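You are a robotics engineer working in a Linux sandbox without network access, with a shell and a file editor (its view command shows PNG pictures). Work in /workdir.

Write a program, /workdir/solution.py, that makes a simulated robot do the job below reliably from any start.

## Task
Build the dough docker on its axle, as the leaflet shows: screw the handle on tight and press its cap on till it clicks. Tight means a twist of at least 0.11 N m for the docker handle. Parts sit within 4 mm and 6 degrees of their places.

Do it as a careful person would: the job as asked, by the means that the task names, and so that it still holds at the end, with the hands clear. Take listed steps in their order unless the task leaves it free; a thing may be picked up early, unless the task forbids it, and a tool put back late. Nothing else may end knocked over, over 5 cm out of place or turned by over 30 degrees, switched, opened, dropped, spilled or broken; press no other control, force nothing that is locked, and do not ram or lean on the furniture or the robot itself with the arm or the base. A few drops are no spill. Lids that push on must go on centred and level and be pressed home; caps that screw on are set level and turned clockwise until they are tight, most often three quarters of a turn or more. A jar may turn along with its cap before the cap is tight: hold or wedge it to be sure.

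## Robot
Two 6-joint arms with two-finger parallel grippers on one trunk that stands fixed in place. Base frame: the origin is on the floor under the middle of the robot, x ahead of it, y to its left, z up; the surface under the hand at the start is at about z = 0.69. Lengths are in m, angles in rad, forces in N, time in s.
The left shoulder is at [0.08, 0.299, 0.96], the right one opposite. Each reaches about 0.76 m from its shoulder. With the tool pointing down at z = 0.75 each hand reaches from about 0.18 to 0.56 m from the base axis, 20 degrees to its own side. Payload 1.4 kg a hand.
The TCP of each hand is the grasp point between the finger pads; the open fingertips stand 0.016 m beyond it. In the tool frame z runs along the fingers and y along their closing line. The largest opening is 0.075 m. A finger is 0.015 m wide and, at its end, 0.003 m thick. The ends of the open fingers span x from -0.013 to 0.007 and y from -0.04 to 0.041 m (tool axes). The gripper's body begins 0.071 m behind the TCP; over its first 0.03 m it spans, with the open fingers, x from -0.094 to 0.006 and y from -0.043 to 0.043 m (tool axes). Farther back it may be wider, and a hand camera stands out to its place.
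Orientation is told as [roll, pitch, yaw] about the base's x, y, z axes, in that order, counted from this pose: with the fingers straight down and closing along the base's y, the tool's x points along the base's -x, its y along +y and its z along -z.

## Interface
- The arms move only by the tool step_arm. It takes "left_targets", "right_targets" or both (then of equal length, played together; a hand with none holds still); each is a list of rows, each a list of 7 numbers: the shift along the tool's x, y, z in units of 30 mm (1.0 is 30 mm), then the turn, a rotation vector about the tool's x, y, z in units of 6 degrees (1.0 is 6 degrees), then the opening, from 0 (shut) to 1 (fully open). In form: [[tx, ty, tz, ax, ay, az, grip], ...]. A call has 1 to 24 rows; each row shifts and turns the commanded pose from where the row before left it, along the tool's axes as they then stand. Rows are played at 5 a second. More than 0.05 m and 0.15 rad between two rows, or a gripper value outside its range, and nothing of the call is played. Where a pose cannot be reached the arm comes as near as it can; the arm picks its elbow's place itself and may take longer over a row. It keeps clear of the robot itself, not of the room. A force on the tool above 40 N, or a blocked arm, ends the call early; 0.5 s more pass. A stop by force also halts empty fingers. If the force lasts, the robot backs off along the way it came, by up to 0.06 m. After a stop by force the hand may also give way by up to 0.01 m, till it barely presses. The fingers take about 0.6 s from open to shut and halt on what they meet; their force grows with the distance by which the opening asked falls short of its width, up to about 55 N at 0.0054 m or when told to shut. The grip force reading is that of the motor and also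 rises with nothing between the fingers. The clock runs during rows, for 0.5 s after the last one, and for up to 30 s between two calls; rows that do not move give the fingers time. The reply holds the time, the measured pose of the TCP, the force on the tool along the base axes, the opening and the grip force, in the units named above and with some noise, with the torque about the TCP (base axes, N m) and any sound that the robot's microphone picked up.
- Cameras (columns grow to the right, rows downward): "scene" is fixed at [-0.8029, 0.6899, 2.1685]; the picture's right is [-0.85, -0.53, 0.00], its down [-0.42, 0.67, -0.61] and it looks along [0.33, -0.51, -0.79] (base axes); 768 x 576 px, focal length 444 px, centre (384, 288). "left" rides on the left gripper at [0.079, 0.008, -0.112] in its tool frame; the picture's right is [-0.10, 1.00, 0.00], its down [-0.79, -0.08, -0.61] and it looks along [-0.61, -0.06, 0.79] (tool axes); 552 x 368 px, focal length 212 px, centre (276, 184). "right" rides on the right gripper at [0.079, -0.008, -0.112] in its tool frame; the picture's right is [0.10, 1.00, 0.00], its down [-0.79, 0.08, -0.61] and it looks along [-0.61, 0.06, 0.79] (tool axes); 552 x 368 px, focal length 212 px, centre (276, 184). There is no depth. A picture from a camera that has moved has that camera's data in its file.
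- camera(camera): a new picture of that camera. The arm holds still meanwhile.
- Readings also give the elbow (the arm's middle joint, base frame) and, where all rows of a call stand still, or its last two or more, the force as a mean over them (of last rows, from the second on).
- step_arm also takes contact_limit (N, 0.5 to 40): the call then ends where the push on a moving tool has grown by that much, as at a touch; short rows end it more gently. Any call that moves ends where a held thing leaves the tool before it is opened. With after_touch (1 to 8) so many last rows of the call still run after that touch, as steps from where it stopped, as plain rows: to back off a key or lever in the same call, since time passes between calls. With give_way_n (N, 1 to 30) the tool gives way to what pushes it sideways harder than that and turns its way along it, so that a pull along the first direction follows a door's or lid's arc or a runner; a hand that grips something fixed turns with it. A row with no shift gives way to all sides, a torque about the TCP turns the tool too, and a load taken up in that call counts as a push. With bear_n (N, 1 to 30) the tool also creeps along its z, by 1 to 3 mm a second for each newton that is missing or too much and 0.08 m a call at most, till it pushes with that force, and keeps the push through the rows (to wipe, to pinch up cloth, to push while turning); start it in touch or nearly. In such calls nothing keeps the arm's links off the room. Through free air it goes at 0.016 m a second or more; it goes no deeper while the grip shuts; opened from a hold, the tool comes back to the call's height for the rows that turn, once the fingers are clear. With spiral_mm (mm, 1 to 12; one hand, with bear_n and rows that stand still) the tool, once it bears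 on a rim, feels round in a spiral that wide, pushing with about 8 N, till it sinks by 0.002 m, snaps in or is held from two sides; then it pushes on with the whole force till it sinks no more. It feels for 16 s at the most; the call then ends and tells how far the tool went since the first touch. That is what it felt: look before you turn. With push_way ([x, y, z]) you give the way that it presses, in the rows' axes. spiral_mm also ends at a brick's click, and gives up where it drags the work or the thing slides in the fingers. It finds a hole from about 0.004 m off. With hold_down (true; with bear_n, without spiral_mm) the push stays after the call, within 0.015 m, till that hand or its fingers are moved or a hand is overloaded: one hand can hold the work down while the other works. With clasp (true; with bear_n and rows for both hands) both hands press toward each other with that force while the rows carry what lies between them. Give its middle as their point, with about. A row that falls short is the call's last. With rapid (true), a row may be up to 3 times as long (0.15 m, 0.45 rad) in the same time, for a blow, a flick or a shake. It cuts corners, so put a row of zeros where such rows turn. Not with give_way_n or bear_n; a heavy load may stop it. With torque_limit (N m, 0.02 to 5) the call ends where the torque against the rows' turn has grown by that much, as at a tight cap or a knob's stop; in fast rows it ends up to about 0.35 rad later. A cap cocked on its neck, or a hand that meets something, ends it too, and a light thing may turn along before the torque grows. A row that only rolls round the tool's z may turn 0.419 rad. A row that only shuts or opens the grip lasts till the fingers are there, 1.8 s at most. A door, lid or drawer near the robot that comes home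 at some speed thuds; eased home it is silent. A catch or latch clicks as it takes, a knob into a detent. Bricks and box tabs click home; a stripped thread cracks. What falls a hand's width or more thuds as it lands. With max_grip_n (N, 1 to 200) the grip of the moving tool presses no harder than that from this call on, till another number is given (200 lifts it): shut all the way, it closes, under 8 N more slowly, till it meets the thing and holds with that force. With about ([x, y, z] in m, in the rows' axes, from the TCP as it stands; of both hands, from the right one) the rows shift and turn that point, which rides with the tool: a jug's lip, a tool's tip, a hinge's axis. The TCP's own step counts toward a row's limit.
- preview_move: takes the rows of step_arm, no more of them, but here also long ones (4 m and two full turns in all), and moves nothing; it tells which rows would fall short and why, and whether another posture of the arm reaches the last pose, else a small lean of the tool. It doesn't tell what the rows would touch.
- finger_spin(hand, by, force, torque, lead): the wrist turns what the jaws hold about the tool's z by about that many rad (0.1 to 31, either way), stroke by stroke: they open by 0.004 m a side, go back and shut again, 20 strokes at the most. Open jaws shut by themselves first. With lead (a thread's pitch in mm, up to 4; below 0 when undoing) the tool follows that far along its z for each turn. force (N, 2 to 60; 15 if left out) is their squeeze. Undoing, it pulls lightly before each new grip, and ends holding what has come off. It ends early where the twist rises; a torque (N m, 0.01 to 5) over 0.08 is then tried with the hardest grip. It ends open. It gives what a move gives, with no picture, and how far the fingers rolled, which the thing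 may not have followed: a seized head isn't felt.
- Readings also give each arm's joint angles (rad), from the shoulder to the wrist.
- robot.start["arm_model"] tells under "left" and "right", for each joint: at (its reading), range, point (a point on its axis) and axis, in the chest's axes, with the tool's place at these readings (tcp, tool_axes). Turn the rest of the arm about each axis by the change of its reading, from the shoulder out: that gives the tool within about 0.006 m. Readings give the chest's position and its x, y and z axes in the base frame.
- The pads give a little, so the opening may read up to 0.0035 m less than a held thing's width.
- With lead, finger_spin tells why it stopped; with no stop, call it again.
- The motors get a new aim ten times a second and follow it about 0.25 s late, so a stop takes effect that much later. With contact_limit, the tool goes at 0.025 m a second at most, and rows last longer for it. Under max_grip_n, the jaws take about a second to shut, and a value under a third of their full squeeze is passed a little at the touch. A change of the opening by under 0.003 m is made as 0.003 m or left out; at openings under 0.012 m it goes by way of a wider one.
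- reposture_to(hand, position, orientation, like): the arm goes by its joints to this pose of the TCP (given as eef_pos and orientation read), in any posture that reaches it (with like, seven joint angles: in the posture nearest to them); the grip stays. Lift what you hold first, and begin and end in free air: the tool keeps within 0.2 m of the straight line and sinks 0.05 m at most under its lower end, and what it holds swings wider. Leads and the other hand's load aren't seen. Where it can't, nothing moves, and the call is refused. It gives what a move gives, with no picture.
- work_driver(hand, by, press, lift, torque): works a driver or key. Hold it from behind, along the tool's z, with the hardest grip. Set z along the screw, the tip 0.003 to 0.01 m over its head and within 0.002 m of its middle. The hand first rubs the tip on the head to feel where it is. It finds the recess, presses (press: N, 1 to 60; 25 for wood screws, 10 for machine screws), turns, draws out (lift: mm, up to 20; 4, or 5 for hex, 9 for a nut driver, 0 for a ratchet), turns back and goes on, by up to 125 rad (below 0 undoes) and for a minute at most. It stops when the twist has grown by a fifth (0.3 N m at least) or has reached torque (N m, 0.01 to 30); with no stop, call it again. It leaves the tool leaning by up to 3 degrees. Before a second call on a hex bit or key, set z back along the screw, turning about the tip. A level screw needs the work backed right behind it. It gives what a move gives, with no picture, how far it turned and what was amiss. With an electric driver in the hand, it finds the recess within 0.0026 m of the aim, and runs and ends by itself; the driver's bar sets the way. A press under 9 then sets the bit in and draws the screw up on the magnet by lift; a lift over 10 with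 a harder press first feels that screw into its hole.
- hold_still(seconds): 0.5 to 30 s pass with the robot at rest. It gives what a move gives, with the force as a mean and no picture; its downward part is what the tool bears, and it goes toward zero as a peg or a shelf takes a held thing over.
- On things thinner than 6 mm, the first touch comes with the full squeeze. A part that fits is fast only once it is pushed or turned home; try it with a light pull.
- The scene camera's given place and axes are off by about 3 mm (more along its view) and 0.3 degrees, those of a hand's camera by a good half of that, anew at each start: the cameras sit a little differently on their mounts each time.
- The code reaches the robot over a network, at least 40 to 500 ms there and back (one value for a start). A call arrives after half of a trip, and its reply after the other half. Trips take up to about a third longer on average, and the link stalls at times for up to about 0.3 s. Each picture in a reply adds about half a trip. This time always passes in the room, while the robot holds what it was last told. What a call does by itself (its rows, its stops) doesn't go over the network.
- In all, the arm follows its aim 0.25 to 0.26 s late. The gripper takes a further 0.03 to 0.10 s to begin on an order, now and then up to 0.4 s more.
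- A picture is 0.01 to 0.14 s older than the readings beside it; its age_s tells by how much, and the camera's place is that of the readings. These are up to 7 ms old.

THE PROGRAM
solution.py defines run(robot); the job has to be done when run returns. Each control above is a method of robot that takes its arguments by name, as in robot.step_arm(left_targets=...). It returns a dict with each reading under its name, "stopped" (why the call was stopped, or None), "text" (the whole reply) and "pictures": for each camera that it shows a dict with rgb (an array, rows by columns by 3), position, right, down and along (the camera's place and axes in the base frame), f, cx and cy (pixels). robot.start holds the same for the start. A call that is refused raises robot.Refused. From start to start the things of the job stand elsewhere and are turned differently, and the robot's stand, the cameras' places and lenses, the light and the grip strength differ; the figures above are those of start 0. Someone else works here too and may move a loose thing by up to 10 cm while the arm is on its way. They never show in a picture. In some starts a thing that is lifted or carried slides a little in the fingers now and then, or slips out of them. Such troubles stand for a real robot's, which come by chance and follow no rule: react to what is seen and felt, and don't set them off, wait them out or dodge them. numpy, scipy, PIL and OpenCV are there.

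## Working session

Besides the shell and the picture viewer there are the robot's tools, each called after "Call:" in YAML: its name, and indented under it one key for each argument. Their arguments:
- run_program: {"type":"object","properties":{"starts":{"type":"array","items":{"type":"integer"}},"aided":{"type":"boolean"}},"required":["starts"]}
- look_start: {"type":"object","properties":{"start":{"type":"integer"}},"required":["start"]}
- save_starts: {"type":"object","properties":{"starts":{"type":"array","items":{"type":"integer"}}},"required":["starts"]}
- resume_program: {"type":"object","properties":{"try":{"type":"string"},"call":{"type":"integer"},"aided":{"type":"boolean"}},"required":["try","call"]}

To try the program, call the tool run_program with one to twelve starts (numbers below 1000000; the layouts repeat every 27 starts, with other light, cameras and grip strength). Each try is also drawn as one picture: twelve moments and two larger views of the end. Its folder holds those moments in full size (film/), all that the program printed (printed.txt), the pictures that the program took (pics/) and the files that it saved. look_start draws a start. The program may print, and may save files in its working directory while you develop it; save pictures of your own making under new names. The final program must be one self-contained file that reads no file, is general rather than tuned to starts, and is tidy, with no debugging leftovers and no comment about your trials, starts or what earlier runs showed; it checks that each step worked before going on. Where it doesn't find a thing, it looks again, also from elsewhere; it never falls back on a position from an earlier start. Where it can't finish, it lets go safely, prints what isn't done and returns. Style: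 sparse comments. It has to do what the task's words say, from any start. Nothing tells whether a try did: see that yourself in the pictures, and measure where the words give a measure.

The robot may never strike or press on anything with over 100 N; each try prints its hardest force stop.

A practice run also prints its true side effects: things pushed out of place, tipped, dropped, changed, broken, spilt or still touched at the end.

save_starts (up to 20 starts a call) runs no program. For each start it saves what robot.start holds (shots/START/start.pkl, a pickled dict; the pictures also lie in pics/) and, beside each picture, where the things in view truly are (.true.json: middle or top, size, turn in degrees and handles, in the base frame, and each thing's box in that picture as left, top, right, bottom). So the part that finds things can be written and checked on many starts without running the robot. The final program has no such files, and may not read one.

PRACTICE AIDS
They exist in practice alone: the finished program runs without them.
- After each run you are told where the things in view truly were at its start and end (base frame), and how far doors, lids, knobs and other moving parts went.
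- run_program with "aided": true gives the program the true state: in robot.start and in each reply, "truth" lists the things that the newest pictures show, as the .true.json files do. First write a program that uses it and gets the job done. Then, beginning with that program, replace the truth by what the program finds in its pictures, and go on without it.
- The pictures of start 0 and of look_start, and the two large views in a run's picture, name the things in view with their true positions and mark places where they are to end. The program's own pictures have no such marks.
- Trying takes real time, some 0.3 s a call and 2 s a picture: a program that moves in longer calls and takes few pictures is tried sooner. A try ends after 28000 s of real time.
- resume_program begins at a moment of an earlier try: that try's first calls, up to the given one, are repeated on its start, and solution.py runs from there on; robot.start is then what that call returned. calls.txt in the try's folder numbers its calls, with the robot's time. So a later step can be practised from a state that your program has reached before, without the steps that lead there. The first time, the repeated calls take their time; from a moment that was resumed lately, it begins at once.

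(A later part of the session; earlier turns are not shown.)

```bash
cd /workdir; for s in 3 7 5; do echo == $s; sed -n '/UPSET/,$p' runs/034_start$s/notes.txt | grep "UPSET\|FETCHED\|TROUBLE\|Error\|on side\|hollow\|plan\|slid\|shut\| put\|locate\| new \|STOP\|thud" | sed 's/  */ /g' | cut -c1-170 | head -64; done
```

```text
== 3
[52] UPSET handle [ 0.3982 -0.1647 0.7492] TRUE handle d=[ 2.2 -1.7 34.2] yaw -141.0 tilt 91
[55] locate handle [ 0.564 -0.177 0.737] 0.0567 [(0.17, -0.03, -0.004), (0.7, -0.005, 0.004)]
[55] locate handle [ 0.552 -0.015 0.7147] 0.087 [(0.48, -0.003, -0.003), (0.51, -0.005, -0.005), (0.34, -0.001, 0.003)]
[55] on side handle [ 0.5516 -0.0156 0.7146] 264.5569 TRUE ring d=[-7.4 24.4 8.6] yaw -22.0 tilt 0
[55] plan handle [ 0.5516 -0.0156 0.7146] 0.02 ('right', 1.4758, 0.7)
[57] TROUBLE the handle is not where it was
[59] locate handle [ 0.435 -0.102 0.737] 0.052 [(0.49, 0.002, 0.003)]
[59] locate handle [ 0.558 -0.012 0.7147] 0.0854 [(0.34, -0.007, 0.0), (0.4, 0.005, -0.007), (0.46, 0.003, 0.008)]
[59] on side handle [ 0.5606 -0.0054 0.7146] 263.4598 TRUE ring d=[ 1.6 34.6 8.6] yaw -22.0 tilt 0
[59] plan handle [ 0.5606 -0.0054 0.7146] 0.0154 ('right', 1.4566, 0.7)
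[61] TROUBLE the handle is not where it was
[63] locate handle [0.486 0.003 0.737] 0.0533 [(0.55, -0.001, 0.003), (0.65, -0.009, 0.025), (0.57, -0.004, -0.007)]
[63] locate handle [ 0.561 -0.009 0.7147] 0.0946 [(0.46, 0.0, 0.005), (0.46, -0.002, -0.008), (0.46, -0.001, 0.003)]
[63] on side handle [ 0.5606 -0.0056 0.7146] 267.5859 TRUE ring d=[ 1.6 34.4 8.6] yaw -22.0 tilt 0
[63] plan handle [ 0.5606 -0.0056 0.7146] 0.01 ('right', 1.5287, 0.7)
[65] TROUBLE the handle is not where it was
[67] locate handle [ 0.531 -0.03 0.737] 0.0502 [(0.54, 0.003, 0.004), (0.66, 0.003, -0.01), (0.54, 0.003, 0.004)]
[67] locate handle [ 0.558 -0.012 0.7147] 0.0942 [(0.46, 0.003, 0.008), (0.45, 0.003, -0.005), (0.43, 0.001, 0.006)]
[67] on side handle [ 0.5596 -0.0062 0.7146] 266.3719 TRUE ring d=[ 0.6 33.8 8.6] yaw -22.0 tilt 0
[67] plan handle [ 0.5596 -0.0062 0.7146] 0.0075 ('right', 1.5075, 0.7)
[69] TROUBLE the handle is not where it was
[71] locate handle [ 0.531 -0.03 0.737] 0.0489 []
[71] locate handle [ 0.561 -0.012 0.7147] 0.0957 [(0.43, -0.002, 0.006), (0.42, 0.003, -0.006), (0.43, -0.002, 0.006)]
[71] on side handle [ 0.5593 -0.0068 0.7146] 262.8173 TRUE ring d=[ 0.3 33.2 8.6] yaw -22.0 tilt 0
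[71] plan handle [ 0.5593 -0.0068 0.7146] 0.0053 ('right', 1.4454, 0.7)
[73] TROUBLE the handle is not where it was
[75] locate handle [ 0.543 -0.117 0.737] 0.087 [(0.48, -0.008, -0.002), (0.48, -0.008, -0.003)]
[75] plan handle [ 0.535 -0.1198 0.737 ] 0.022 ('right', -0.464, 0.35)
[78] TROUBLE the handle is not where it was
[81] locate handle [ 0.447 -0.048 0.737] 0.0733 [(0.56, -0.001, 0.001), (0.54, -0.004, -0.002)]
[81] locate handle [0.594 0.048 0.7147] 0.0888 [(0.46, -0.01, 0.003), (0.44, -0.004, -0.003)]
[81] on side handle [0.5902 0.0453 0.7147] 40.9635 TRUE ring d=[21.2 15.3 8.7] yaw -56.0 tilt 0
[81] plan handle [0.5902 0.0453 0.7147] -1.0 ()
[81] TROUBLE a handle cannot be reached
[81] plan handle [0.5902 0.0453 0.7147] -1.0 ()
[81] TROUBLE a handle cannot be reached
[81] TROUBLE GAVE UP a handle cannot be reached
[93] shut 0.0243 [ 2.2088 -1.2959 -1.0866] [-2.3 1.6 6.1]
[103] UPSET cap [0.3661 0.0148 0.7188] TRUE flange d=[ 12.1 -80.2 12.8] yaw 148.0 tilt 0
[106] new cap [0.3478 0.0052 0.708 ] 0.6176
[106] plan cap [0.3489 0.0038 0.708 ] 0.022 ('left', -0.7978, 0.38)
[108] hollow 12.0 46.0 TRUE flange d=[ -5.1 -91.2 2. ] yaw 148.0 tilt 0
[108] TROUBLE the cap lies upside down
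[108] plan cap [0.3487 0.0041 0.708 ] 0.022 ('left', -0.7976, 0.7)
[116] shut 0.0246 [ 0.7138 -1.7767 -0.9803] [-1.7 2.5 5.7]
[118] put [0.3294 0.0241 0.708 ] -2.0772 0.0202
[126] plan cap [0.3276 0.0234 0.7147] -1.0 ()
[126] slide plan [0.3276 0.0234 0.7147] 0.022 ('right', array([ 0.2773, 0.3351, -0.9004]), array([-0.0194, -0.035 , -0. ]))
[139] slid TRUE flange d=[ -45.4 -106.2 8.8] yaw 148.0 tilt 0
[141] new cap [0.3186 0.0092 0.708 ] 0.5024
[141] plan cap [0.3192 0.0093 0.708 ] 0.022 ('left', -0.8425, 0.38)
[146] hollow 38.0 36.0 TRUE flange d=[-34.7 -86.4 2. ] yaw 148.0 tilt 0
[153] shut 0.0246 [ 0.4743 -1.4235 -1.3768] [-2. 1.7 7. ]
[155] FETCHED cap 0.3434 TRUE flange d=[-35. -85.4 56.2] yaw 148.0 tilt 0
[155] put [0.3311 0.0282 0.708 ] -0.7865 0.022
[177] shut 0.0249 [ 0.1491 -1.5932 0.9371] [-2.8 2.7 5.2]
[187] UPSET spacer [ 0.4097 -0.0306 0.7166] TRUE ring d=[6.7 7.4 2.6] yaw 117.0 tilt 90
[192] locate spacer [ 0.405 -0.03 0.7144] 0.1701 [(0.07, 0.001, -0.0)]
[194] locate spacer [ 0.405 -0.03 0.7144] 0.2547 [(0.08, 0.001, -0.0), (0.07, 0.001, -0.0)]
[194] on side spacer [ 0.4064 -0.0298 0.7144] 25.8074 TRUE ring d=[3.4 8.2 0.4] yaw 117.0 tilt 90
[194] plan spacer [ 0.4064 -0.0298 0.7144] -1.0 ()
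[194] slide plan [ 0.4064 -0.0298 0.7144] 0.022 ('right', array([ 0.3429, 0.2676, -0.9004]), array([-0.036 , -0.0174, -0. ]))
[204] new spacer [ 0.3911 -0.0372 0.706 ] 0.5533
[204] slid TRUE ring d=[-17.7 -2.2 8.4] yaw 44.0 tilt 180
== 7
[55] UPSET handle [ 0.4216 -0.1007 0.7496] TRUE handle d=[-2.4 -5.7 34.6] yaw -156.0 tilt 91
[58] locate handle [ 0.561 -0.294 0.737] 0.0666 [(0.18, -0.031, 0.003)]
[58] locate handle [ 0.594 -0.219 0.7147] 0.0696 [(0.43, -0.011, -0.0), (0.54, -0.005, 0.005), (0.48, -0.005, -0.001)]
[58] on side handle [ 0.5882 -0.2198 0.7147] 175.7028 TRUE ring d=[14.2 -9.8 8.7] yaw 12.0 tilt 0
[58] plan handle [ 0.5882 -0.2198 0.7147] 0.022 ('right', -0.075, 0.7)
[60] TROUBLE the handle is not where it was
[62] locate handle [ 0.444 -0.165 0.737] 0.0737 [(0.49, -0.003, 0.002), (0.6, 0.002, -0.005)]
[62] locate handle [ 0.423 -0.099 0.7147] 0.0877 [(0.33, -0.001, 0.001), (0.28, -0.0, 0.002)]
[62] on side handle [ 0.4223 -0.0975 0.7146] 293.3337 TRUE handle d=[-1.7 -2.5 -0.4] yaw -156.0 tilt 91
[62] plan handle [ 0.4223 -0.0975 0.7146] 0.02 ('right', 1.978, 0.7)
[76] shut 0.0253 [ 5.3103 1.9541 -7.2084] [-0.9 -0.8 5.4]
[78] put [ 0.3682 -0.1226 0.737 ] -0.9411 0.0196
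[88] plan handle [ 0.3589 -0.1211 0.737 ] 0.022 ('left', -0.9311, 0.45)
[100] shut 0.0253 [-0.6326 1.2679 -1.6391] [ 0.1 -0.2 1.3]
[102] FETCHED handle 0.4339 TRUE handle d=[-5.7 -1.9 1.5] yaw 38.0 tilt 0
[102] put [ 0.3658 -0.1214 0.737 ] -0.9435 0.022
[122] shut 0.0243 [ 3.3198 0.4785 -1.1653] [-1.6 -1.4 6.3]
[132] UPSET cap [ 0.3691 -0.2945 0.7194] TRUE cap d=[-8.9 17.5 11.4] yaw 13.0 tilt 180
[135] new cap [ 0.3704 -0.3157 0.708 ] 0.583
[135] plan cap [ 0.3711 -0.3154 0.708 ] 0.022 ('right', -0.0501, 0.35)
[137] hollow 21.0 53.0 TRUE cap d=[-7. -3.8 0. ] yaw 13.0 tilt 180
[137] TROUBLE the cap lies upside down
[137] plan cap [ 0.371 -0.3156 0.708 ] 0.022 ('right', -0.0505, 0.7)
[153] shut 0.0245 [ 1.1025 0.1922 -0.6998] [-0.3 -0.1 6.1]
[155] put [ 0.3053 -0.2015 0.708 ] -0.419 0.0203
[164] plan cap [ 0.306 -0.2049 0.7147] -1.0 ()
[164] slide plan [ 0.306 -0.2049 0.7147] 0.022 ('left', array([ 0.1904, -0.3911, -0.9004]), array([ 0.0365, -0.0163, -0. ]))
[177] slid TRUE cap d=[ 13.7 -11.8 6.7] yaw 143.0 tilt 0
[181] new cap [ 0.3209 -0.2102 0.708 ] 0.5199
[181] plan cap [ 0.3211 -0.2101 0.708 ] 0.022 ('left', -1.4181, 0.52)
[185] hollow 45.0 45.5 TRUE cap d=[-8.1 -1.2 0. ] yaw 143.0 tilt 0
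[194] shut 0.0243 [ 2.0068 -1.4842 -1.2341] [-2.5 4.3 5.5]
[196] FETCHED cap 0.5012 TRUE cap d=[-8.7 -3.5 0.4] yaw 144.0 tilt 0
[196] put [ 0.3042 -0.202 0.708 ] -1.4383 0.0213
[198] new spacer [ 0.4631 -0.1506 0.706 ] 0.6376
[224] shut 0.0239 [1.4215 2.0206 1.471 ] [-0.9 -1.4 4.2]
[234] UPSET spacer [ 0.3891 -0.2565 0.7154] TRUE ring d=[-6.9 -0.5 1.4] yaw 178.0 tilt 90
[237] locate spacer [ 0.387 -0.258 0.7144] 0.1658 [(0.1, 0.0, -0.0)]
[239] locate spacer [ 0.387 -0.258 0.7144] 0.2516 [(0.1, 0.0, -0.0), (0.1, 0.001, -0.001)]
[239] on side spacer [ 0.3875 -0.2586 0.7144] 87.4217 TRUE ring d=[-8.5 -2.6 0.4] yaw 178.0 tilt 90
[239] plan spacer [ 0.3875 -0.2586 0.7144] -1.0 ()
[239] slide plan [ 0.3875 -0.2586 0.7144] 0.022 ('right', array([ 0.3962, 0.1794, -0.9004]), array([-0.0018, -0.04 , -0. ]))
[249] new spacer [ 0.3854 -0.2748 0.706 ] 0.5226
[249] slid TRUE ring d=[ -9.1 -25.9 8.5] yaw 142.0 tilt 180
[249] plan spacer [ 0.3857 -0.2749 0.706 ] 0.022 ('right', 0.0764, 0.35)
[258] shut 0.0245 [-0.8771 -0.0613 0.3766] [-1. 1. 7.5]
[260] put [ 0.3049 -0.0423 0.706 ] 1.1303 0.0203
[269] plan spacer [ 0.3 -0.048 0.706] 0.022 ('left', -0.9675, 0.38)
[281] shut 0.0241 [-0.1273 0.0159 0.5718] [-0.9 1.4 5.8]
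[283] FETCHED spacer 0.3448 TRUE ring d=[-5.1 -1.9 0.8] yaw -158.0 tilt 180
[283] put [ 0.3052 -0.0421 0.706 ] -1.2693 0.0203
[300] shut 0.039 [-0.6751 -0.9251 1.0724] [-2.2 0.1 5.6]
[311] UPSET flange [0.3236 0.3752 0.7198] TRUE flange d=[ 2.6 3.2 -1.2] yaw -174.0 tilt 90
[314] locate flange [0.324 0.372 0.7212] 0.0887 [(0.27, -0.001, 0.001)]
[316] locate flange [0.324 0.372 0.7212] 0.1522 [(0.27, -0.001, 0.001), (0.18, -0.0, -0.0)]
[316] on side flange [0.3233 0.3722 0.7213] 93.3332 TRUE flange d=[2.3 0.2 0.3] yaw -174.0 tilt 90
[316] plan flange [0.3233 0.3722 0.7213] -1.0 ()
[316] slide plan [0.3233 0.3722 0.7213] 0.022 ('left', array([ 0.1986, -0.0065, -0.9801]), array([-0.0023, 0.0399, -0. ]))
[326] new flange [0.3197 0.3978 0.7065] 0.3954
[326] slid TRUE flange d=[ 2. 16.4 15.3] yaw -138.0 tilt 0
[326] plan flange [0.3203 0.3976 0.7065] 0.022 ('left', 0.5183, 0.38)
[336] shut 0.0386 [-0.8911 -1.6766 0.3444] [-1.2 -1.1 8.6]
[338] FETCHED flange 0.3228 TRUE flange d=[ 1.6 2.7 -0.7] yaw -139.0 tilt 0
[338] put [0.4869 0.3172 0.7065] 0.0399 0.022
== 5
[55] UPSET handle [ 0.3542 -0.1089 0.7491] TRUE handle d=[-4.8 4.1 34.1] yaw 44.0 tilt 91
[57] locate handle [ 0.507 -0.183 0.737] 0.0631 [(0.23, -0.02, 0.0), (0.69, -0.001, 0.0)]
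[57] locate handle [ 0.54 -0.093 0.7147] 0.0759 [(0.5, -0.013, -0.01), (0.47, -0.008, -0.003), (0.42, -0.005, -0.004)]
[57] on side handle [ 0.5339 -0.097 0.7146] 213.8762 TRUE ring d=[ 9.9 13. 8.6] yaw 12.0 tilt 0
[57] plan handle [ 0.5339 -0.097 0.7146] 0.022 ('right', 0.5913, 0.7)
[65] shut 0.0 [ 2.8585 0.2367 -8.0857] [-1.9 -1.4 6.5]
[65] TROUBLE the handle was not gripped well
[67] plan handle [ 0.5335 -0.0958 0.7146] 0.0154 ('right', 0.7876, 0.7)
[75] shut 0.0 [ 1.5715 -2.4214 -7.7819] [-2.6 -1.5 5.4]
[75] TROUBLE the handle was not gripped well
[77] plan handle [ 0.5372 -0.0963 0.7145] 0.0108 ('right', 0.6776, 0.7)
[79] new spacer [ 0.5232 -0.1176 0.706 ] 0.5052
[79] TROUBLE the handle is not where it was
[82] locate handle [ 0.393 -0.03 0.737] 0.0411 []
[82] locate handle [ 0.501 -0.015 0.7147] 0.0773 [(0.41, 0.004, -0.005), (0.41, 0.002, -0.005), (0.47, 0.008, 0.007)]
[82] on side handle [ 0.5042 -0.0185 0.7146] 83.264 TRUE ring d=[-4.8 21.5 8.6] yaw -22.0 tilt 0
[82] plan handle [ 0.5042 -0.0185 0.7146] 0.022 ('left', -1.6884, 0.7)
[87] TROUBLE the handle is not where it was
[92] locate handle [ 0.429 -0.081 0.737] 0.0555 [(0.53, 0.005, -0.003), (0.63, -0.0, 0.003), (0.49, -0.004, 0.006)]
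[92] locate handle [0.372 0.057 0.7147] 0.0766 [(0.46, -0.005, -0.007), (0.47, -0.004, -0.005)]
[92] on side handle [0.3677 0.0511 0.7147] 279.2446 TRUE ring d=[-5.3 23.1 8.7] yaw 30.0 tilt 0
[92] plan handle [0.3677 0.0511 0.7147] 0.0167 ('right', 1.7321, 0.7)
[94] new cap [0.4634 0.1452 0.708 ] 0.6393
[107] shut 0.0 [ 3.5921 2.8049 -7.504 ] [-0.9 -0.9 4.4]
[107] TROUBLE the handle was not gripped well
[109] plan handle [0.3674 0.0499 0.7146] 0.0115 ('right', 1.7321, 0.6)
[111] new spacer [0.3747 0.0279 0.706 ] 0.3772
[124] shut 0.0 [ 4.4521 3.0287 -7.8411] [-0.6 -1.2 4.6]
[124] TROUBLE the handle was not gripped well
[126] plan handle [0.3678 0.0481 0.7146] 0.0138 ('right', -1.2431, -0.55)
[130] new spacer [0.3809 0.0255 0.706 ] 0.3418
[130] TROUBLE the handle is not where it was
[135] locate handle [0.432 0.048 0.737] 0.0319 []
[135] locate handle [ 0.528 -0.048 0.7147] 0.0671 [(0.39, -0.007, 0.009)]
[137] locate handle [ 0.39 -0.015 0.737] 0.0488 []
[137] locate handle [ 0.528 -0.048 0.7147] 0.085 [(0.44, -0.003, 0.009), (0.47, -0.008, -0.006)]
[137] on side handle [ 0.5233 -0.0412 0.7147] 329.1406 TRUE ring d=[14.3 -1.2 8.7] yaw -22.0 tilt 0
[137] plan handle [ 0.5233 -0.0412 0.7147] -1.0 ()
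[137] TROUBLE a handle cannot be reached
[137] TROUBLE GAVE UP a handle cannot be reached
[212] TROUBLE GAVE UP the fingers do not get down beside the cap
[231] shut 0.0238 [-0.9662 0.303 1.379 ] [-1.1 1.6 5.7]
[242] UPSET spacer [0.3078 0.4783 0.7176] TRUE ring d=[-13.2 9.3 3.6] yaw 29.0 tilt 90
[245] new wheel [0.3443 0.3714 0.7065] 0.3243
[245] locate spacer [0.312 0.474 0.7144] 0.1535 [(0.1, 0.001, 0.001)]
[247] locate spacer [0.312 0.474 0.7144] 0.248 [(0.1, 0.002, 0.001), (0.09, 0.002, 0.0)]
[247] on side spacer [0.3134 0.4743 0.7144] 119.8181 TRUE ring d=[-7.6 5.3 0.4] yaw 29.0 tilt 90
[247] plan spacer [0.3134 0.4743 0.7144] -1.0 ()
[247] slide plan [0.3134 0.4743 0.7144] 0.022 ('left', array([ 0.2696, 0.3414, -0.9004]), array([ 0.0199, -0.0347, -0. ]))
[257] new spacer [0.3204 0.4599 0.706 ] 0.4774
[257] slid TRUE ring d=[ 4. -14.5 8.4] yaw 29.0 tilt 180
[257] plan spacer [0.3207 0.4593 0.706 ] 0.022 ('left', 0.5485, 0.38)
[267] shut 0.0239 [0.9612 0.7796 0.8036] [-1.2 -1.7 9.3]
[269] FETCHED spacer 0.3294 TRUE ring d=[-7.3 5.7 0.7] yaw 30.0 tilt 180
[269] put [0.4701 0.3845 0.706 ] 0.2032 0.022
[293] shut 0.0385 [ 1.0188 -0.6649 1.1017] [0.6 0.3 3.2]
[306] UPSET flange [0.2672 0.4239 0.7223] TRUE flange d=[-6.8 6.9 1.3] yaw -122.0 tilt 90
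[309] locate flange [0.273 0.423 0.7212] 0.1049 [(0.21, -0.001, 0.0)]
[311] locate flange [0.27 0.423 0.7212] 0.1485 [(0.21, 0.002, 0.0), (0.27, 0.0, 0.001)]
[311] on side flange [0.2707 0.4233 0.7212] 148.3857 TRUE flange d=[-3.3 6.3 0.2] yaw -122.0 tilt 90
[311] plan flange [0.2707 0.4233 0.7212] -1.0 ()
[311] slide plan [0.2707 0.4233 0.7212] -1.0 []
[311] TROUBLE a flange cannot be reached
[311] plan flange [0.2707 0.4233 0.7212] -1.0 ()
```

```bash
cd /workdir; wc -l dev/*.py; cat dev/mk.sh; cat dev/core.py
```

```text
   401 dev/core.py
   345 dev/core_v2.py
   369 dev/core_v3.py
   382 dev/core_v5.py
   388 dev/core_v6.py
   400 dev/core_v7.py
    17 dev/crops.py
    21 dev/e1.py
    28 dev/e2.py
    43 dev/e3.py
    29 dev/e4.py
    47 dev/harness.py
   964 dev/job.py
   603 dev/job_v1.py
   661 dev/job_v2.py
   672 dev/job_v3.py
   754 dev/job_v4.py
   812 dev/job_v5.py
   901 dev/job_v6.py
   914 dev/job_v7.py
    68 dev/lib0.py
   228 dev/map.py
   220 dev/map_v7.py
    17 dev/mont.py
    15 dev/pics.py
    30 dev/rec.py
    34 dev/replay.py
   144 dev/room.py
   124 dev/room_v3.py
   118 dev/solid.py
   117 dev/solid_v7.py
   241 dev/vis.py
    95 dev/vis0.py
   201 dev/vis1.py
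   240 dev/vis_v3.py
   132 dev/x1.py
   117 dev/x1b.py
    25 dev/x2.py
    95 dev/x3.py
    40 dev/x4.py
    28 dev/x5.py
    31 dev/x6.py
    25 dev/x7.py
    28 dev/x8.py
    57 dev/x9.py
 11221 total
#!/bin/bash
cd /workdir/dev; cat core.py map.py vis.py solid.py room.py rec.py "$@" > ../solution.py; python3 -m py_compile ../solution.py
"""Build the dough docker: thread flanges, wheels and spacers on the axle, screw the handle on, press the cap home."""
import itertools
from collections import Counter
from contextlib import suppress
from functools import cached_property

import cv2
import numpy as np
from scipy.spatial.transform import Rotation

COUNTER, BOARD = 0.69, 0.702
BOARD_HALF = np.array([0.19, 0.42])
# Heights of the block's top, the axle's collar, its shoulder and its tip.
BLOCK, COLLAR, SHOULDER, TIP = BOARD + np.array([0.045, 0.0725, 0.205, 0.217])
UP = np.array([0.0, 0.0, 1.0])
DOWN = np.diag([-1.0, 1.0, -1.0])
OPENING, TOUCH, BUMP = 0.075, 4.0, 10.0


class Trouble(Exception):
    """A step did not work."""


class Dropped(Trouble):
    """The held thing is gone."""

    def __init__(self, kind, place):
        super().__init__(f'the {kind} slipped out of the fingers')
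        self.kind, self.place = kind, place


def rot(v):
    return cv2.Rodrigues(np.asarray(v, float))[0]


def turn_of(R):
    return Rotation.from_matrix(R).as_rotvec()


def cross(a, b):
    return a[..., [1, 2, 0]] * b[..., [2, 0, 1]] - a[..., [2, 0, 1]] * b[..., [1, 2, 0]]


def norm(v):
    return np.linalg.norm(v, axis=-1)


def wrap(angle, period=2 * np.pi):
    return (angle + period / 2) % period - period / 2


def heading(yaw):
    return np.array([np.cos(yaw), np.sin(yaw), 0.0])


def bearing(arm, p):
    return np.arctan2(*(p - arm.base)[1::-1])


def tool(yaw, lean, roll=0.0):
    """Tool axes with the fingers leaning toward the heading; without roll their closing line is level."""
    return rot([0, 0, yaw]) @ rot([roll, 0, 0]) @ rot([0, -lean, 0]) @ DOWN


def camera_axes(shot):
    u, _, v = np.linalg.svd(np.array([shot['right'], shot['down'], shot['along']]).T)
    return u @ v


class Arm:
    """One arm: its kinematics, a learnt model of where the hand truly is, and moves that lead the joints' friction."""

    JOINTS = [0, 1, 3, 4, 5, 6]
    # A sliding joint trails its command by FRICTION and by STRAIN for each N m of load, give or take SCATTER.
    FRICTION = np.array([5.2, 4.5, 8.7, 14.5, 12, 12.8]) * 1e-3
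    STRAIN = np.array([0, 2.5, 1.25, 0, 0, 0]) * 1e-3
    SAG = np.array([0, -0.3, -0.7, -1, 0, 0]) * 1e-3
    SCATTER = np.array([3, 3.8, 5.3, 5.5, 3.8, 4]) * 1e-3
    DRIFT = np.diag(np.repeat([5e-5, 1.2e-4], 3) ** 2)
    BACKLASH = np.array([-2.2, -1.2, 0, -0.8, -2.7, -3.3]) * 1e-3
    LEVERS = np.array([1, 1, 1, 0.2, 0.2, 0.2])
    TERMS = 54

    def __init__(self, robot, side):
        self.robot, self.side = robot, side
        start = robot.start
        model = start['arm_model'][side]
        chest, origin = np.array(start['chest axes']).T, np.array(start['chest position'])
        self.zero = np.array(model['at'])[self.JOINTS]
        self.limits = np.array(model['range'])[self.JOINTS]
        self.points = np.array(model['point'])[self.JOINTS] @ chest.T + origin
        axes = np.array(model['axis'])[self.JOINTS] @ chest.T
        self.axes = axes / norm(axes)[:, None]
        self.tcp = chest @ np.array(model['tcp']) + origin
        self.tcp_axes = rot(turn_of(chest @ np.array(model['tool_axes']).T))
        shot = start['pictures'][side]
        self.eye = (np.array(shot['position']) - self.tcp) @ self.tcp_axes
        self.eye_axes = self.tcp_axes.T @ camera_axes(shot)
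        self.base = self.points[0]
        self.theta, self.middle, self.bite = np.zeros(self.TERMS), 0.0, 0.0007
        self.q, self.play = self.zero.copy(), np.zeros(6)
        self.grip, self.held, self.covered, self.clicks, self.dropped = 1.0, None, [None], 0, set()
        self.read(start)
        self.restart(0.005)
        self.trace = []  #D

    def restart(self, spread=0.02):
        """Take the command to be about where the arm is."""
        self.anchor, _, J, _ = self.chain(self.q)
        self.aim, self.doubt = self.q, J @ J.T * spread ** 2

    def chain(self, q):
        """Tool pose, Jacobian and joint places for the readings q."""
        R, t = np.eye(3), np.zeros(3)
        points, axes = np.empty((6, 3)), np.empty((6, 3))
        for i in range(6):
            points[i], axes[i] = R @ self.points[i] + t, R @ self.axes[i]
            R = R @ rot(self.axes[i] * (q[i] - self.zero[i]))
            t = points[i] - R @ self.points[i]
        p = R @ self.tcp + t
        return p, R @ self.tcp_axes, np.vstack([cross(axes, p - points).T, axes.T]), points

    @staticmethod
    def load(p, R, J, P):
        """The torque of the arm's weight on each joint."""
        masses = np.array([1.0, 1.0, 0.4, 0.35, 0.6])
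        centres = np.array([(P[1] + P[2]) / 2, (P[2] + P[3]) / 2, P[4], P[5], p + R @ [-0.04, 0, -0.09]])
        arms = np.triu(np.ones((6, 6)))[:, 1:, None] * (centres - P[:, None])
        return 9.81 * (J[3:].T * cross(masses @ arms, -UP)).sum(1)

    def lead(self, q, way):
        """How far the command lies ahead of joints that slide this way."""
        load = self.load(*self.chain(q))
        return way * (self.FRICTION + self.STRAIN * np.abs(load)) + self.SAG * load

    def model(self, q, play=0.0):
        """True tool pose, Jacobian, true camera pose and that pose's change with each learnt term."""
        load = self.load(*self.chain(q))
        swing = q - [0, 0.7, 1.4, 0.8, 1.57, 0]
        terms = np.array([np.full(6, 0.04), 0.01 * load, 0.002 * play * np.ones(6), 0.015 * swing, 0.01 * swing ** 2])
        p, R, J, P = self.chain(q + self.BACKLASH * play + (terms * self.theta[:30].reshape(5, 6)).sum(0))
        links = np.array([P[2] - P[1], P[3] - P[2], p - P[3]])
        eye, eye_axes = p + R @ self.eye, R @ self.eye_axes
        shifts = np.vstack([0.008 * np.eye(3), 0.003 * R.T, 0.007 * links])
        turns = np.vstack([0.012 * np.eye(3), 0.012 * R.T, 0.03 * links])
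        pivots = np.vstack([[P[0]] * 3, [p] * 3, P[1:4]])
        body = np.vstack([np.hstack([shifts, 0 * shifts]), np.hstack([cross(turns, p - pivots), turns])]).T
        spin = 0.003 * eye_axes.T
        mount = np.vstack([np.hstack([0.0015 * eye_axes.T, 0 * spin]), np.hstack([cross(spin, p - eye), spin])]).T
        twist = body @ self.theta[30:48]
        p, R = p + twist[:3], rot(twist[3:]) @ R
        eye_axes = R @ self.eye_axes
        eye = p + R @ self.eye + 0.0015 * eye_axes @ self.theta[48:51]
        eye_axes = eye_axes @ rot(0.003 * self.theta[51:])
        return p + self.middle * R[:, 1], R, J, eye, eye_axes, np.hstack([J * row for row in terms] + [body, mount])

    def pose(self):
        return self.model(self.q, self.play)[:2]

    def place_of(self, point):
        p, R = self.pose()
        return p + R @ point

    def yaw(self):
        R = self.pose()[1]
        return np.arctan2(-R[0, 1], R[1, 1])

    def invert(self, p, R, q, forward, margin):
        q = np.array(q, float)
        low, high = self.limits[:, 0] + margin, self.limits[:, 1] - margin
        low[2] = 0.35
        for _ in range(25):
            at, axes, J = forward(q)[:3]
            error = self.LEVERS * np.r_[p - at, cv2.Rodrigues(R @ axes.T)[0].ravel()]
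            if norm(error) < 2e-5:
                break
            J = J * self.LEVERS[:, None]
            step = J.T @ np.linalg.solve(J @ J.T + 2e-5 * np.eye(6), error)
            moved = np.clip(q + step * min(1, 0.5 / np.abs(step).max()), low, high)
            if np.abs(moved - q).max() < 2e-5:
                break
            q = moved
        return q, norm(error)

    def solve(self, p, R, seed=None):
        """Readings that truly put the hand at this pose, or None."""
        if seed is None:
            out = p - self.base
            seed = np.array([np.arctan2(out[1], out[0]) * self.axes[0, 2], 0.7, 1.4, 0.8, 1.57, 0])
            seed, miss = self.invert(p, R, seed, self.chain, 0.0)
            if miss > 0.02:
                return None
        q, miss = self.invert(p, R, seed, self.model, 0.04)
        return q if miss < 3e-4 and q[2] > 0.42 else None

    def ease(self, q):
        """How far a posture is from a stretched elbow and from the joints' limits, scaled like a clearance."""
        if q is None:
            return -1.0
        return min(0.08 * (q[2] - 0.5), 0.2 * (np.min([q - self.limits[:, 0], self.limits[:, 1] - q]) - 0.05))

    def blend(self, p, R):
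        """The coarse joint readings, refined by a reading of the tool's pose."""
        at, axes, J, _ = self.chain(self.joints)
        J = J * self.LEVERS[:, None]
        return self.joints + np.linalg.solve(J.T @ J + 0.02 * np.eye(6), J.T @ (self.LEVERS * np.r_[p - at, turn_of(R @ axes.T)]))

    def read(self, reply):
        side = self.side
        self.joints = np.array(reply[side + '_joint angles'])[self.JOINTS]
        q = self.blend(reply[side + '_eef_pos'], Rotation.from_euler('xyz', reply[side + '_orientation']).as_matrix() @ DOWN)
        self.play = np.clip(self.play + (q - self.q) / 0.003, -1, 1)
        self.q, self.reply = q, reply
        self.width = reply[side + '_width']
        self.force = np.array(reply[side + '_contact_force'])
        self.torque = np.array(reply[side + '_ft_torque'])

    def rows(self, aims, grip):
        """step_arm rows that take the commanded pose through these joint aims."""
        rows, last = [], self.aim
        p, R = self.chain(last)[:2]
        for aim in aims:
            at, axes = self.chain(aim)[:2]
            parts = int(max(norm(at - p) / 0.04, norm(turn_of(R.T @ axes)) / 0.13)) + 1
            for k in range(1, parts + 1):
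                at, axes = self.chain(last + (aim - last) * k / parts)[:2]
                rows.append([*map(float, (at - p) @ R / 0.03), *map(float, turn_of(R.T @ axes) / np.radians(6)), grip])
                p, R = at, axes
            last = aim
        return rows

    def send(self, rows, **options):
        for first in range(0, len(rows), 24):
            try:
                self.read(self.robot.step_arm(**{self.side + '_targets': rows[first:first + 24]}, **options))
            except self.robot.Refused as refusal:
                raise Trouble(f'a move was refused ({refusal})') from None
            self.clicks += any('heard' in line and ('snap' in line or 'click' in line) for line in self.reply['text'].splitlines())
            stopped = self.reply['stopped'] or 'out of reach' in self.reply['text']
            if stopped:
                self.restart()
            if self.held and self.width < 0.6 * WIDTHS[self.held.kind]:
                kind, self.held = self.held.kind, None
                self.dropped.add(kind)
                raise Dropped(kind, self.pose()[0])
            if stopped:
                return False
        return True

    def follow(self, path, rest=3, idle=0.0, pressing=False, **options):
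        """Take the readings along a joint path; the command runs ahead of each joint by its friction."""
        aims, last, turned, way = [], self.q, self.q, np.full(6, idle)
        for q in path:
            ahead = np.where(np.abs(q - last) > 3e-4, np.sign(q - last), way)
            turned, way = np.where(ahead * way < 0, last, turned), ahead
            if not aims:
                start = last + self.lead(last, way)
                aims += [(self.aim + start) / 2, start] * bool(((start - self.aim) * way).max() > 0.006)
            aims.append(q + self.lead(q, way))
            last = q
        rows, self.aim = self.rows(aims + aims[-1:] * rest, self.grip), aims[-1]
        if not self.send(rows, **options):
            return False
        moved = self.q - turned
        self.learn(np.sign(moved) * (np.abs(moved) > 0.004) * (not pressing and self.force[2] < TOUCH), len(rows))
        return True

    def learn(self, way, rows):
        """Joints that have slid lie at the edge of their friction, which tells how far the commanded pose has drifted."""
        p, _, J, _ = self.chain(self.aim)
        carry, by_joint, slid = np.eye(6), np.linalg.inv(J), way != 0
        carry[:3, 3:] = cross(np.eye(3), p - self.anchor).T
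        doubt, H = carry @ self.doubt @ carry.T + rows * self.DRIFT, by_joint[slid]
        gain = doubt @ H.T @ np.linalg.inv(H @ doubt @ H.T + np.diag(self.SCATTER[slid] ** 2))
        self.error = np.where(slid, self.aim - self.q - self.lead(self.q, way), np.nan)  #D
        self.aim = self.aim - by_joint @ gain @ (self.aim - self.q - self.lead(self.q, way))[slid]
        self.anchor, self.doubt = p, doubt - gain @ H @ doubt

    def line(self, p, R, step=0.008, seed=None):
        """Joint path along the straight line from the present true pose, or None."""
        q = self.q if seed is None else seed
        at, axes = self.model(q)[:2]
        turn = turn_of(R @ axes.T)
        count = int(max(norm(p - at) / step, norm(turn) / (5 * step))) + 1
        path = []
        for k in np.arange(1, count + 1) / count:
            q = self.solve(at + k * (p - at), rot(k * turn) @ axes, q)
            if q is None:
                return None
            path.append(q)
        return path

    def glide(self, p, R, step=0.008, **options):
        path = self.line(p, R, step)
        if path is None:
            raise Trouble('a place is out of reach')
        return self.follow(path, **options)

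    def move(self, p, R, step=0.008):
        """Go straight to a pose in free air."""
        for _ in range(3):
            if not self.glide(p, R, step) or norm(self.force) > BUMP:
                raise Trouble('the hand was stopped')
            if norm(self.pose()[0] - p) < 0.008:
                break
        if norm(self.pose()[0] - p) > 0.02:
            raise Trouble('the hand falls short')

    def rates(self, point, q):
        """Where a point of the tool is, and how it moves with each joint."""
        p, R, J = self.model(q, self.play)[:3]
        return p + R @ point, J[:3] + cross(J[3:].T, R @ point).T

    def sweep(self, q):
        """How far the fingers go ahead, to their left and up for each unit that the shoulder lifts them."""
        _, R, J, _ = self.chain(q)
        return J[:3, 1] @ rot([0, 0, np.arctan2(-R[0, 1], R[1, 1])]) / J[2, 1]

    def nudge(self, *steps, **options):
        """Turn waist, shoulder and elbow by these small steps, one after the other."""
        path = [self.q]
        for step in filter(np.any, steps):
            path += list(path[-1] + np.linspace(0, np.r_[step, 0, 0, 0], int(np.abs(step).max() / 0.008) + 2)[1:])
        if not self.follow(path[1:], rest=1, **options):
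            raise Trouble('the hand was stopped')

    def centre(self, point, aim, above=0.0, within=0.001):
        """Set waist and elbow so that the shoulder swings a point of the tool through the aim, and wait so far above it."""
        kick = np.zeros(3)
        for _ in range(12):
            before, step = self.q, np.zeros(3)
            for _ in range(3):
                at, J = self.rates(point, before + np.r_[step, 0, 0, 0])
                step += np.linalg.solve(J[:, :3], aim - at)
            levers = norm((J[:2, :3] - np.outer(J[:2, 1] / J[2, 1], J[2, :3])).T)
            self.trace.append('(%.1f %.1f %.1f)' % (*(1e3 * step * levers)[::2], 1e3 * (self.place_of(point) - aim)[2]))  #D
            step *= np.abs(step) * levers > within * np.array([0.8, 1, 1])
            low = aim[2] + above - self.place_of(point)[2] - J[2, 2] * step[2]
            step[1] = low / J[2, 1] * (not -0.002 - 0.3 * above < low < 0.0015)
            if not step.any():
                break
            stride = step + kick * (kick * step > 0)
            self.nudge(*[stride * [0, 1, 0], stride * [1, 0, 1]][::1 if low > 0 else -1])
            kick = ((self.q - before)[:3] * np.sign(step) < 0.002) * (kick + 0.003 * np.sign(step)) * (step != 0)

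    def sink(self, point, z, via=None):
        """Lower a point of the tool by the shoulder, the wrist braced; False where it comes to bear above z."""
        start, lag, skid, limit = self.q, np.zeros(3), 0.0, 0.009 + 0.3 * self.lead(self.q, 1)[1]
        for _ in range(25):
            (at, J), before = self.rates(point, self.q), self.q
            if at[2] < z:
                return True
            if lag[1] > limit or skid > 0.001 or J[2, 3:] @ (before - start)[3:] > 0.0006:
                break
            step = np.array([0, np.clip((z - at[2]) / J[2, 1], lag[1] + 0.005, limit + 0.006), 0])
            if via is not None:
                # The shoulder's swing draws the point in; down to via the elbow makes up for that.
                want = np.linalg.solve(J[:, :3], np.r_[via[:2], max(via[2], at[2] - 0.002)] - at)
                step[1:] = lag[1] + max(want[1], 0.006), min(want[2] + lag[2], -0.0005) * (want[2] < -0.002)
            self.nudge(step, idle=-0.5 * np.sign(J[2]) * [0, 0, 1, 1, 0, 0], pressing=True)
            lag = np.where(step != 0, np.maximum(step + (before - self.q)[:3], [0, 0, -1]), lag)
            moved = self.place_of(point) - at
            skid += (moved[2] > -0.0005 and not step[2]) * max(moved @ heading(bearing(self, at)), 0)
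            self.trace.append('%.1f/%.0f,%.0f/%.1f/[%.1f]' % (1e3 * (self.place_of(point)[2] - z), *1e3 * lag[1:], self.force[2], 1e3 * (self.place_of(point) - (at if via is None else via)) @ heading(bearing(self, at))))  #D
        return False

    def lower(self, point, aim, above, within, steep=True):
        """Bring a point of the tool down through the aim from so far above it; False where it comes to bear."""
        sweep, via = self.sweep(self.q), None
        self.trace.append('slant %.2f drift %.2f' % (norm(sweep[:2]), sweep[1]))  #D
        if steep and (norm(sweep[:2]) > 1 or abs(sweep[1]) * above > 0.004):
            via = aim + 0.0015 * rot([0, 0, self.yaw()]) @ sweep / norm(sweep[:2])
            self.centre(point, np.r_[via[:2], aim[2] + above], 0.0, within)
        else:
            self.centre(point, aim, above, within)
        return self.sink(point, aim[2] - 0.007, via)

    def fingertip(self):
        """The lowest corner of the fingers, in the tool's frame."""
        corners = np.vstack([(Picture.FINGER[:3] + [0, self.width / 2, 0]) * [1, sign, 1] for sign in (-1, 1)])
        return corners[np.argmin(corners @ self.pose()[1][2])]

    def push(self, force):
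        """Press straight down with this force, then ease off."""
        for newtons in (force, 1):
            way = [float(x) for x in -self.pose()[1][2]]
            self.send([[0.0] * 6 + [self.grip]] * 8, bear_n=newtons, push_way=way)
        self.restart()

    def jaws(self, width, **options):
        self.grip = float(np.clip(width / OPENING, 0, 1))
        self.send([[0.0] * 6 + [self.grip]] * 2, **options)

    def release(self, width):
        self.held = None
        self.jaws(width)

    def shoot(self):
        shot = self.robot.camera(camera=self.side)['pictures'][self.side]
        R = camera_axes(shot) @ self.eye_axes.T
        return Picture(shot, self, self.blend(shot['position'] - R @ self.eye, R))
```

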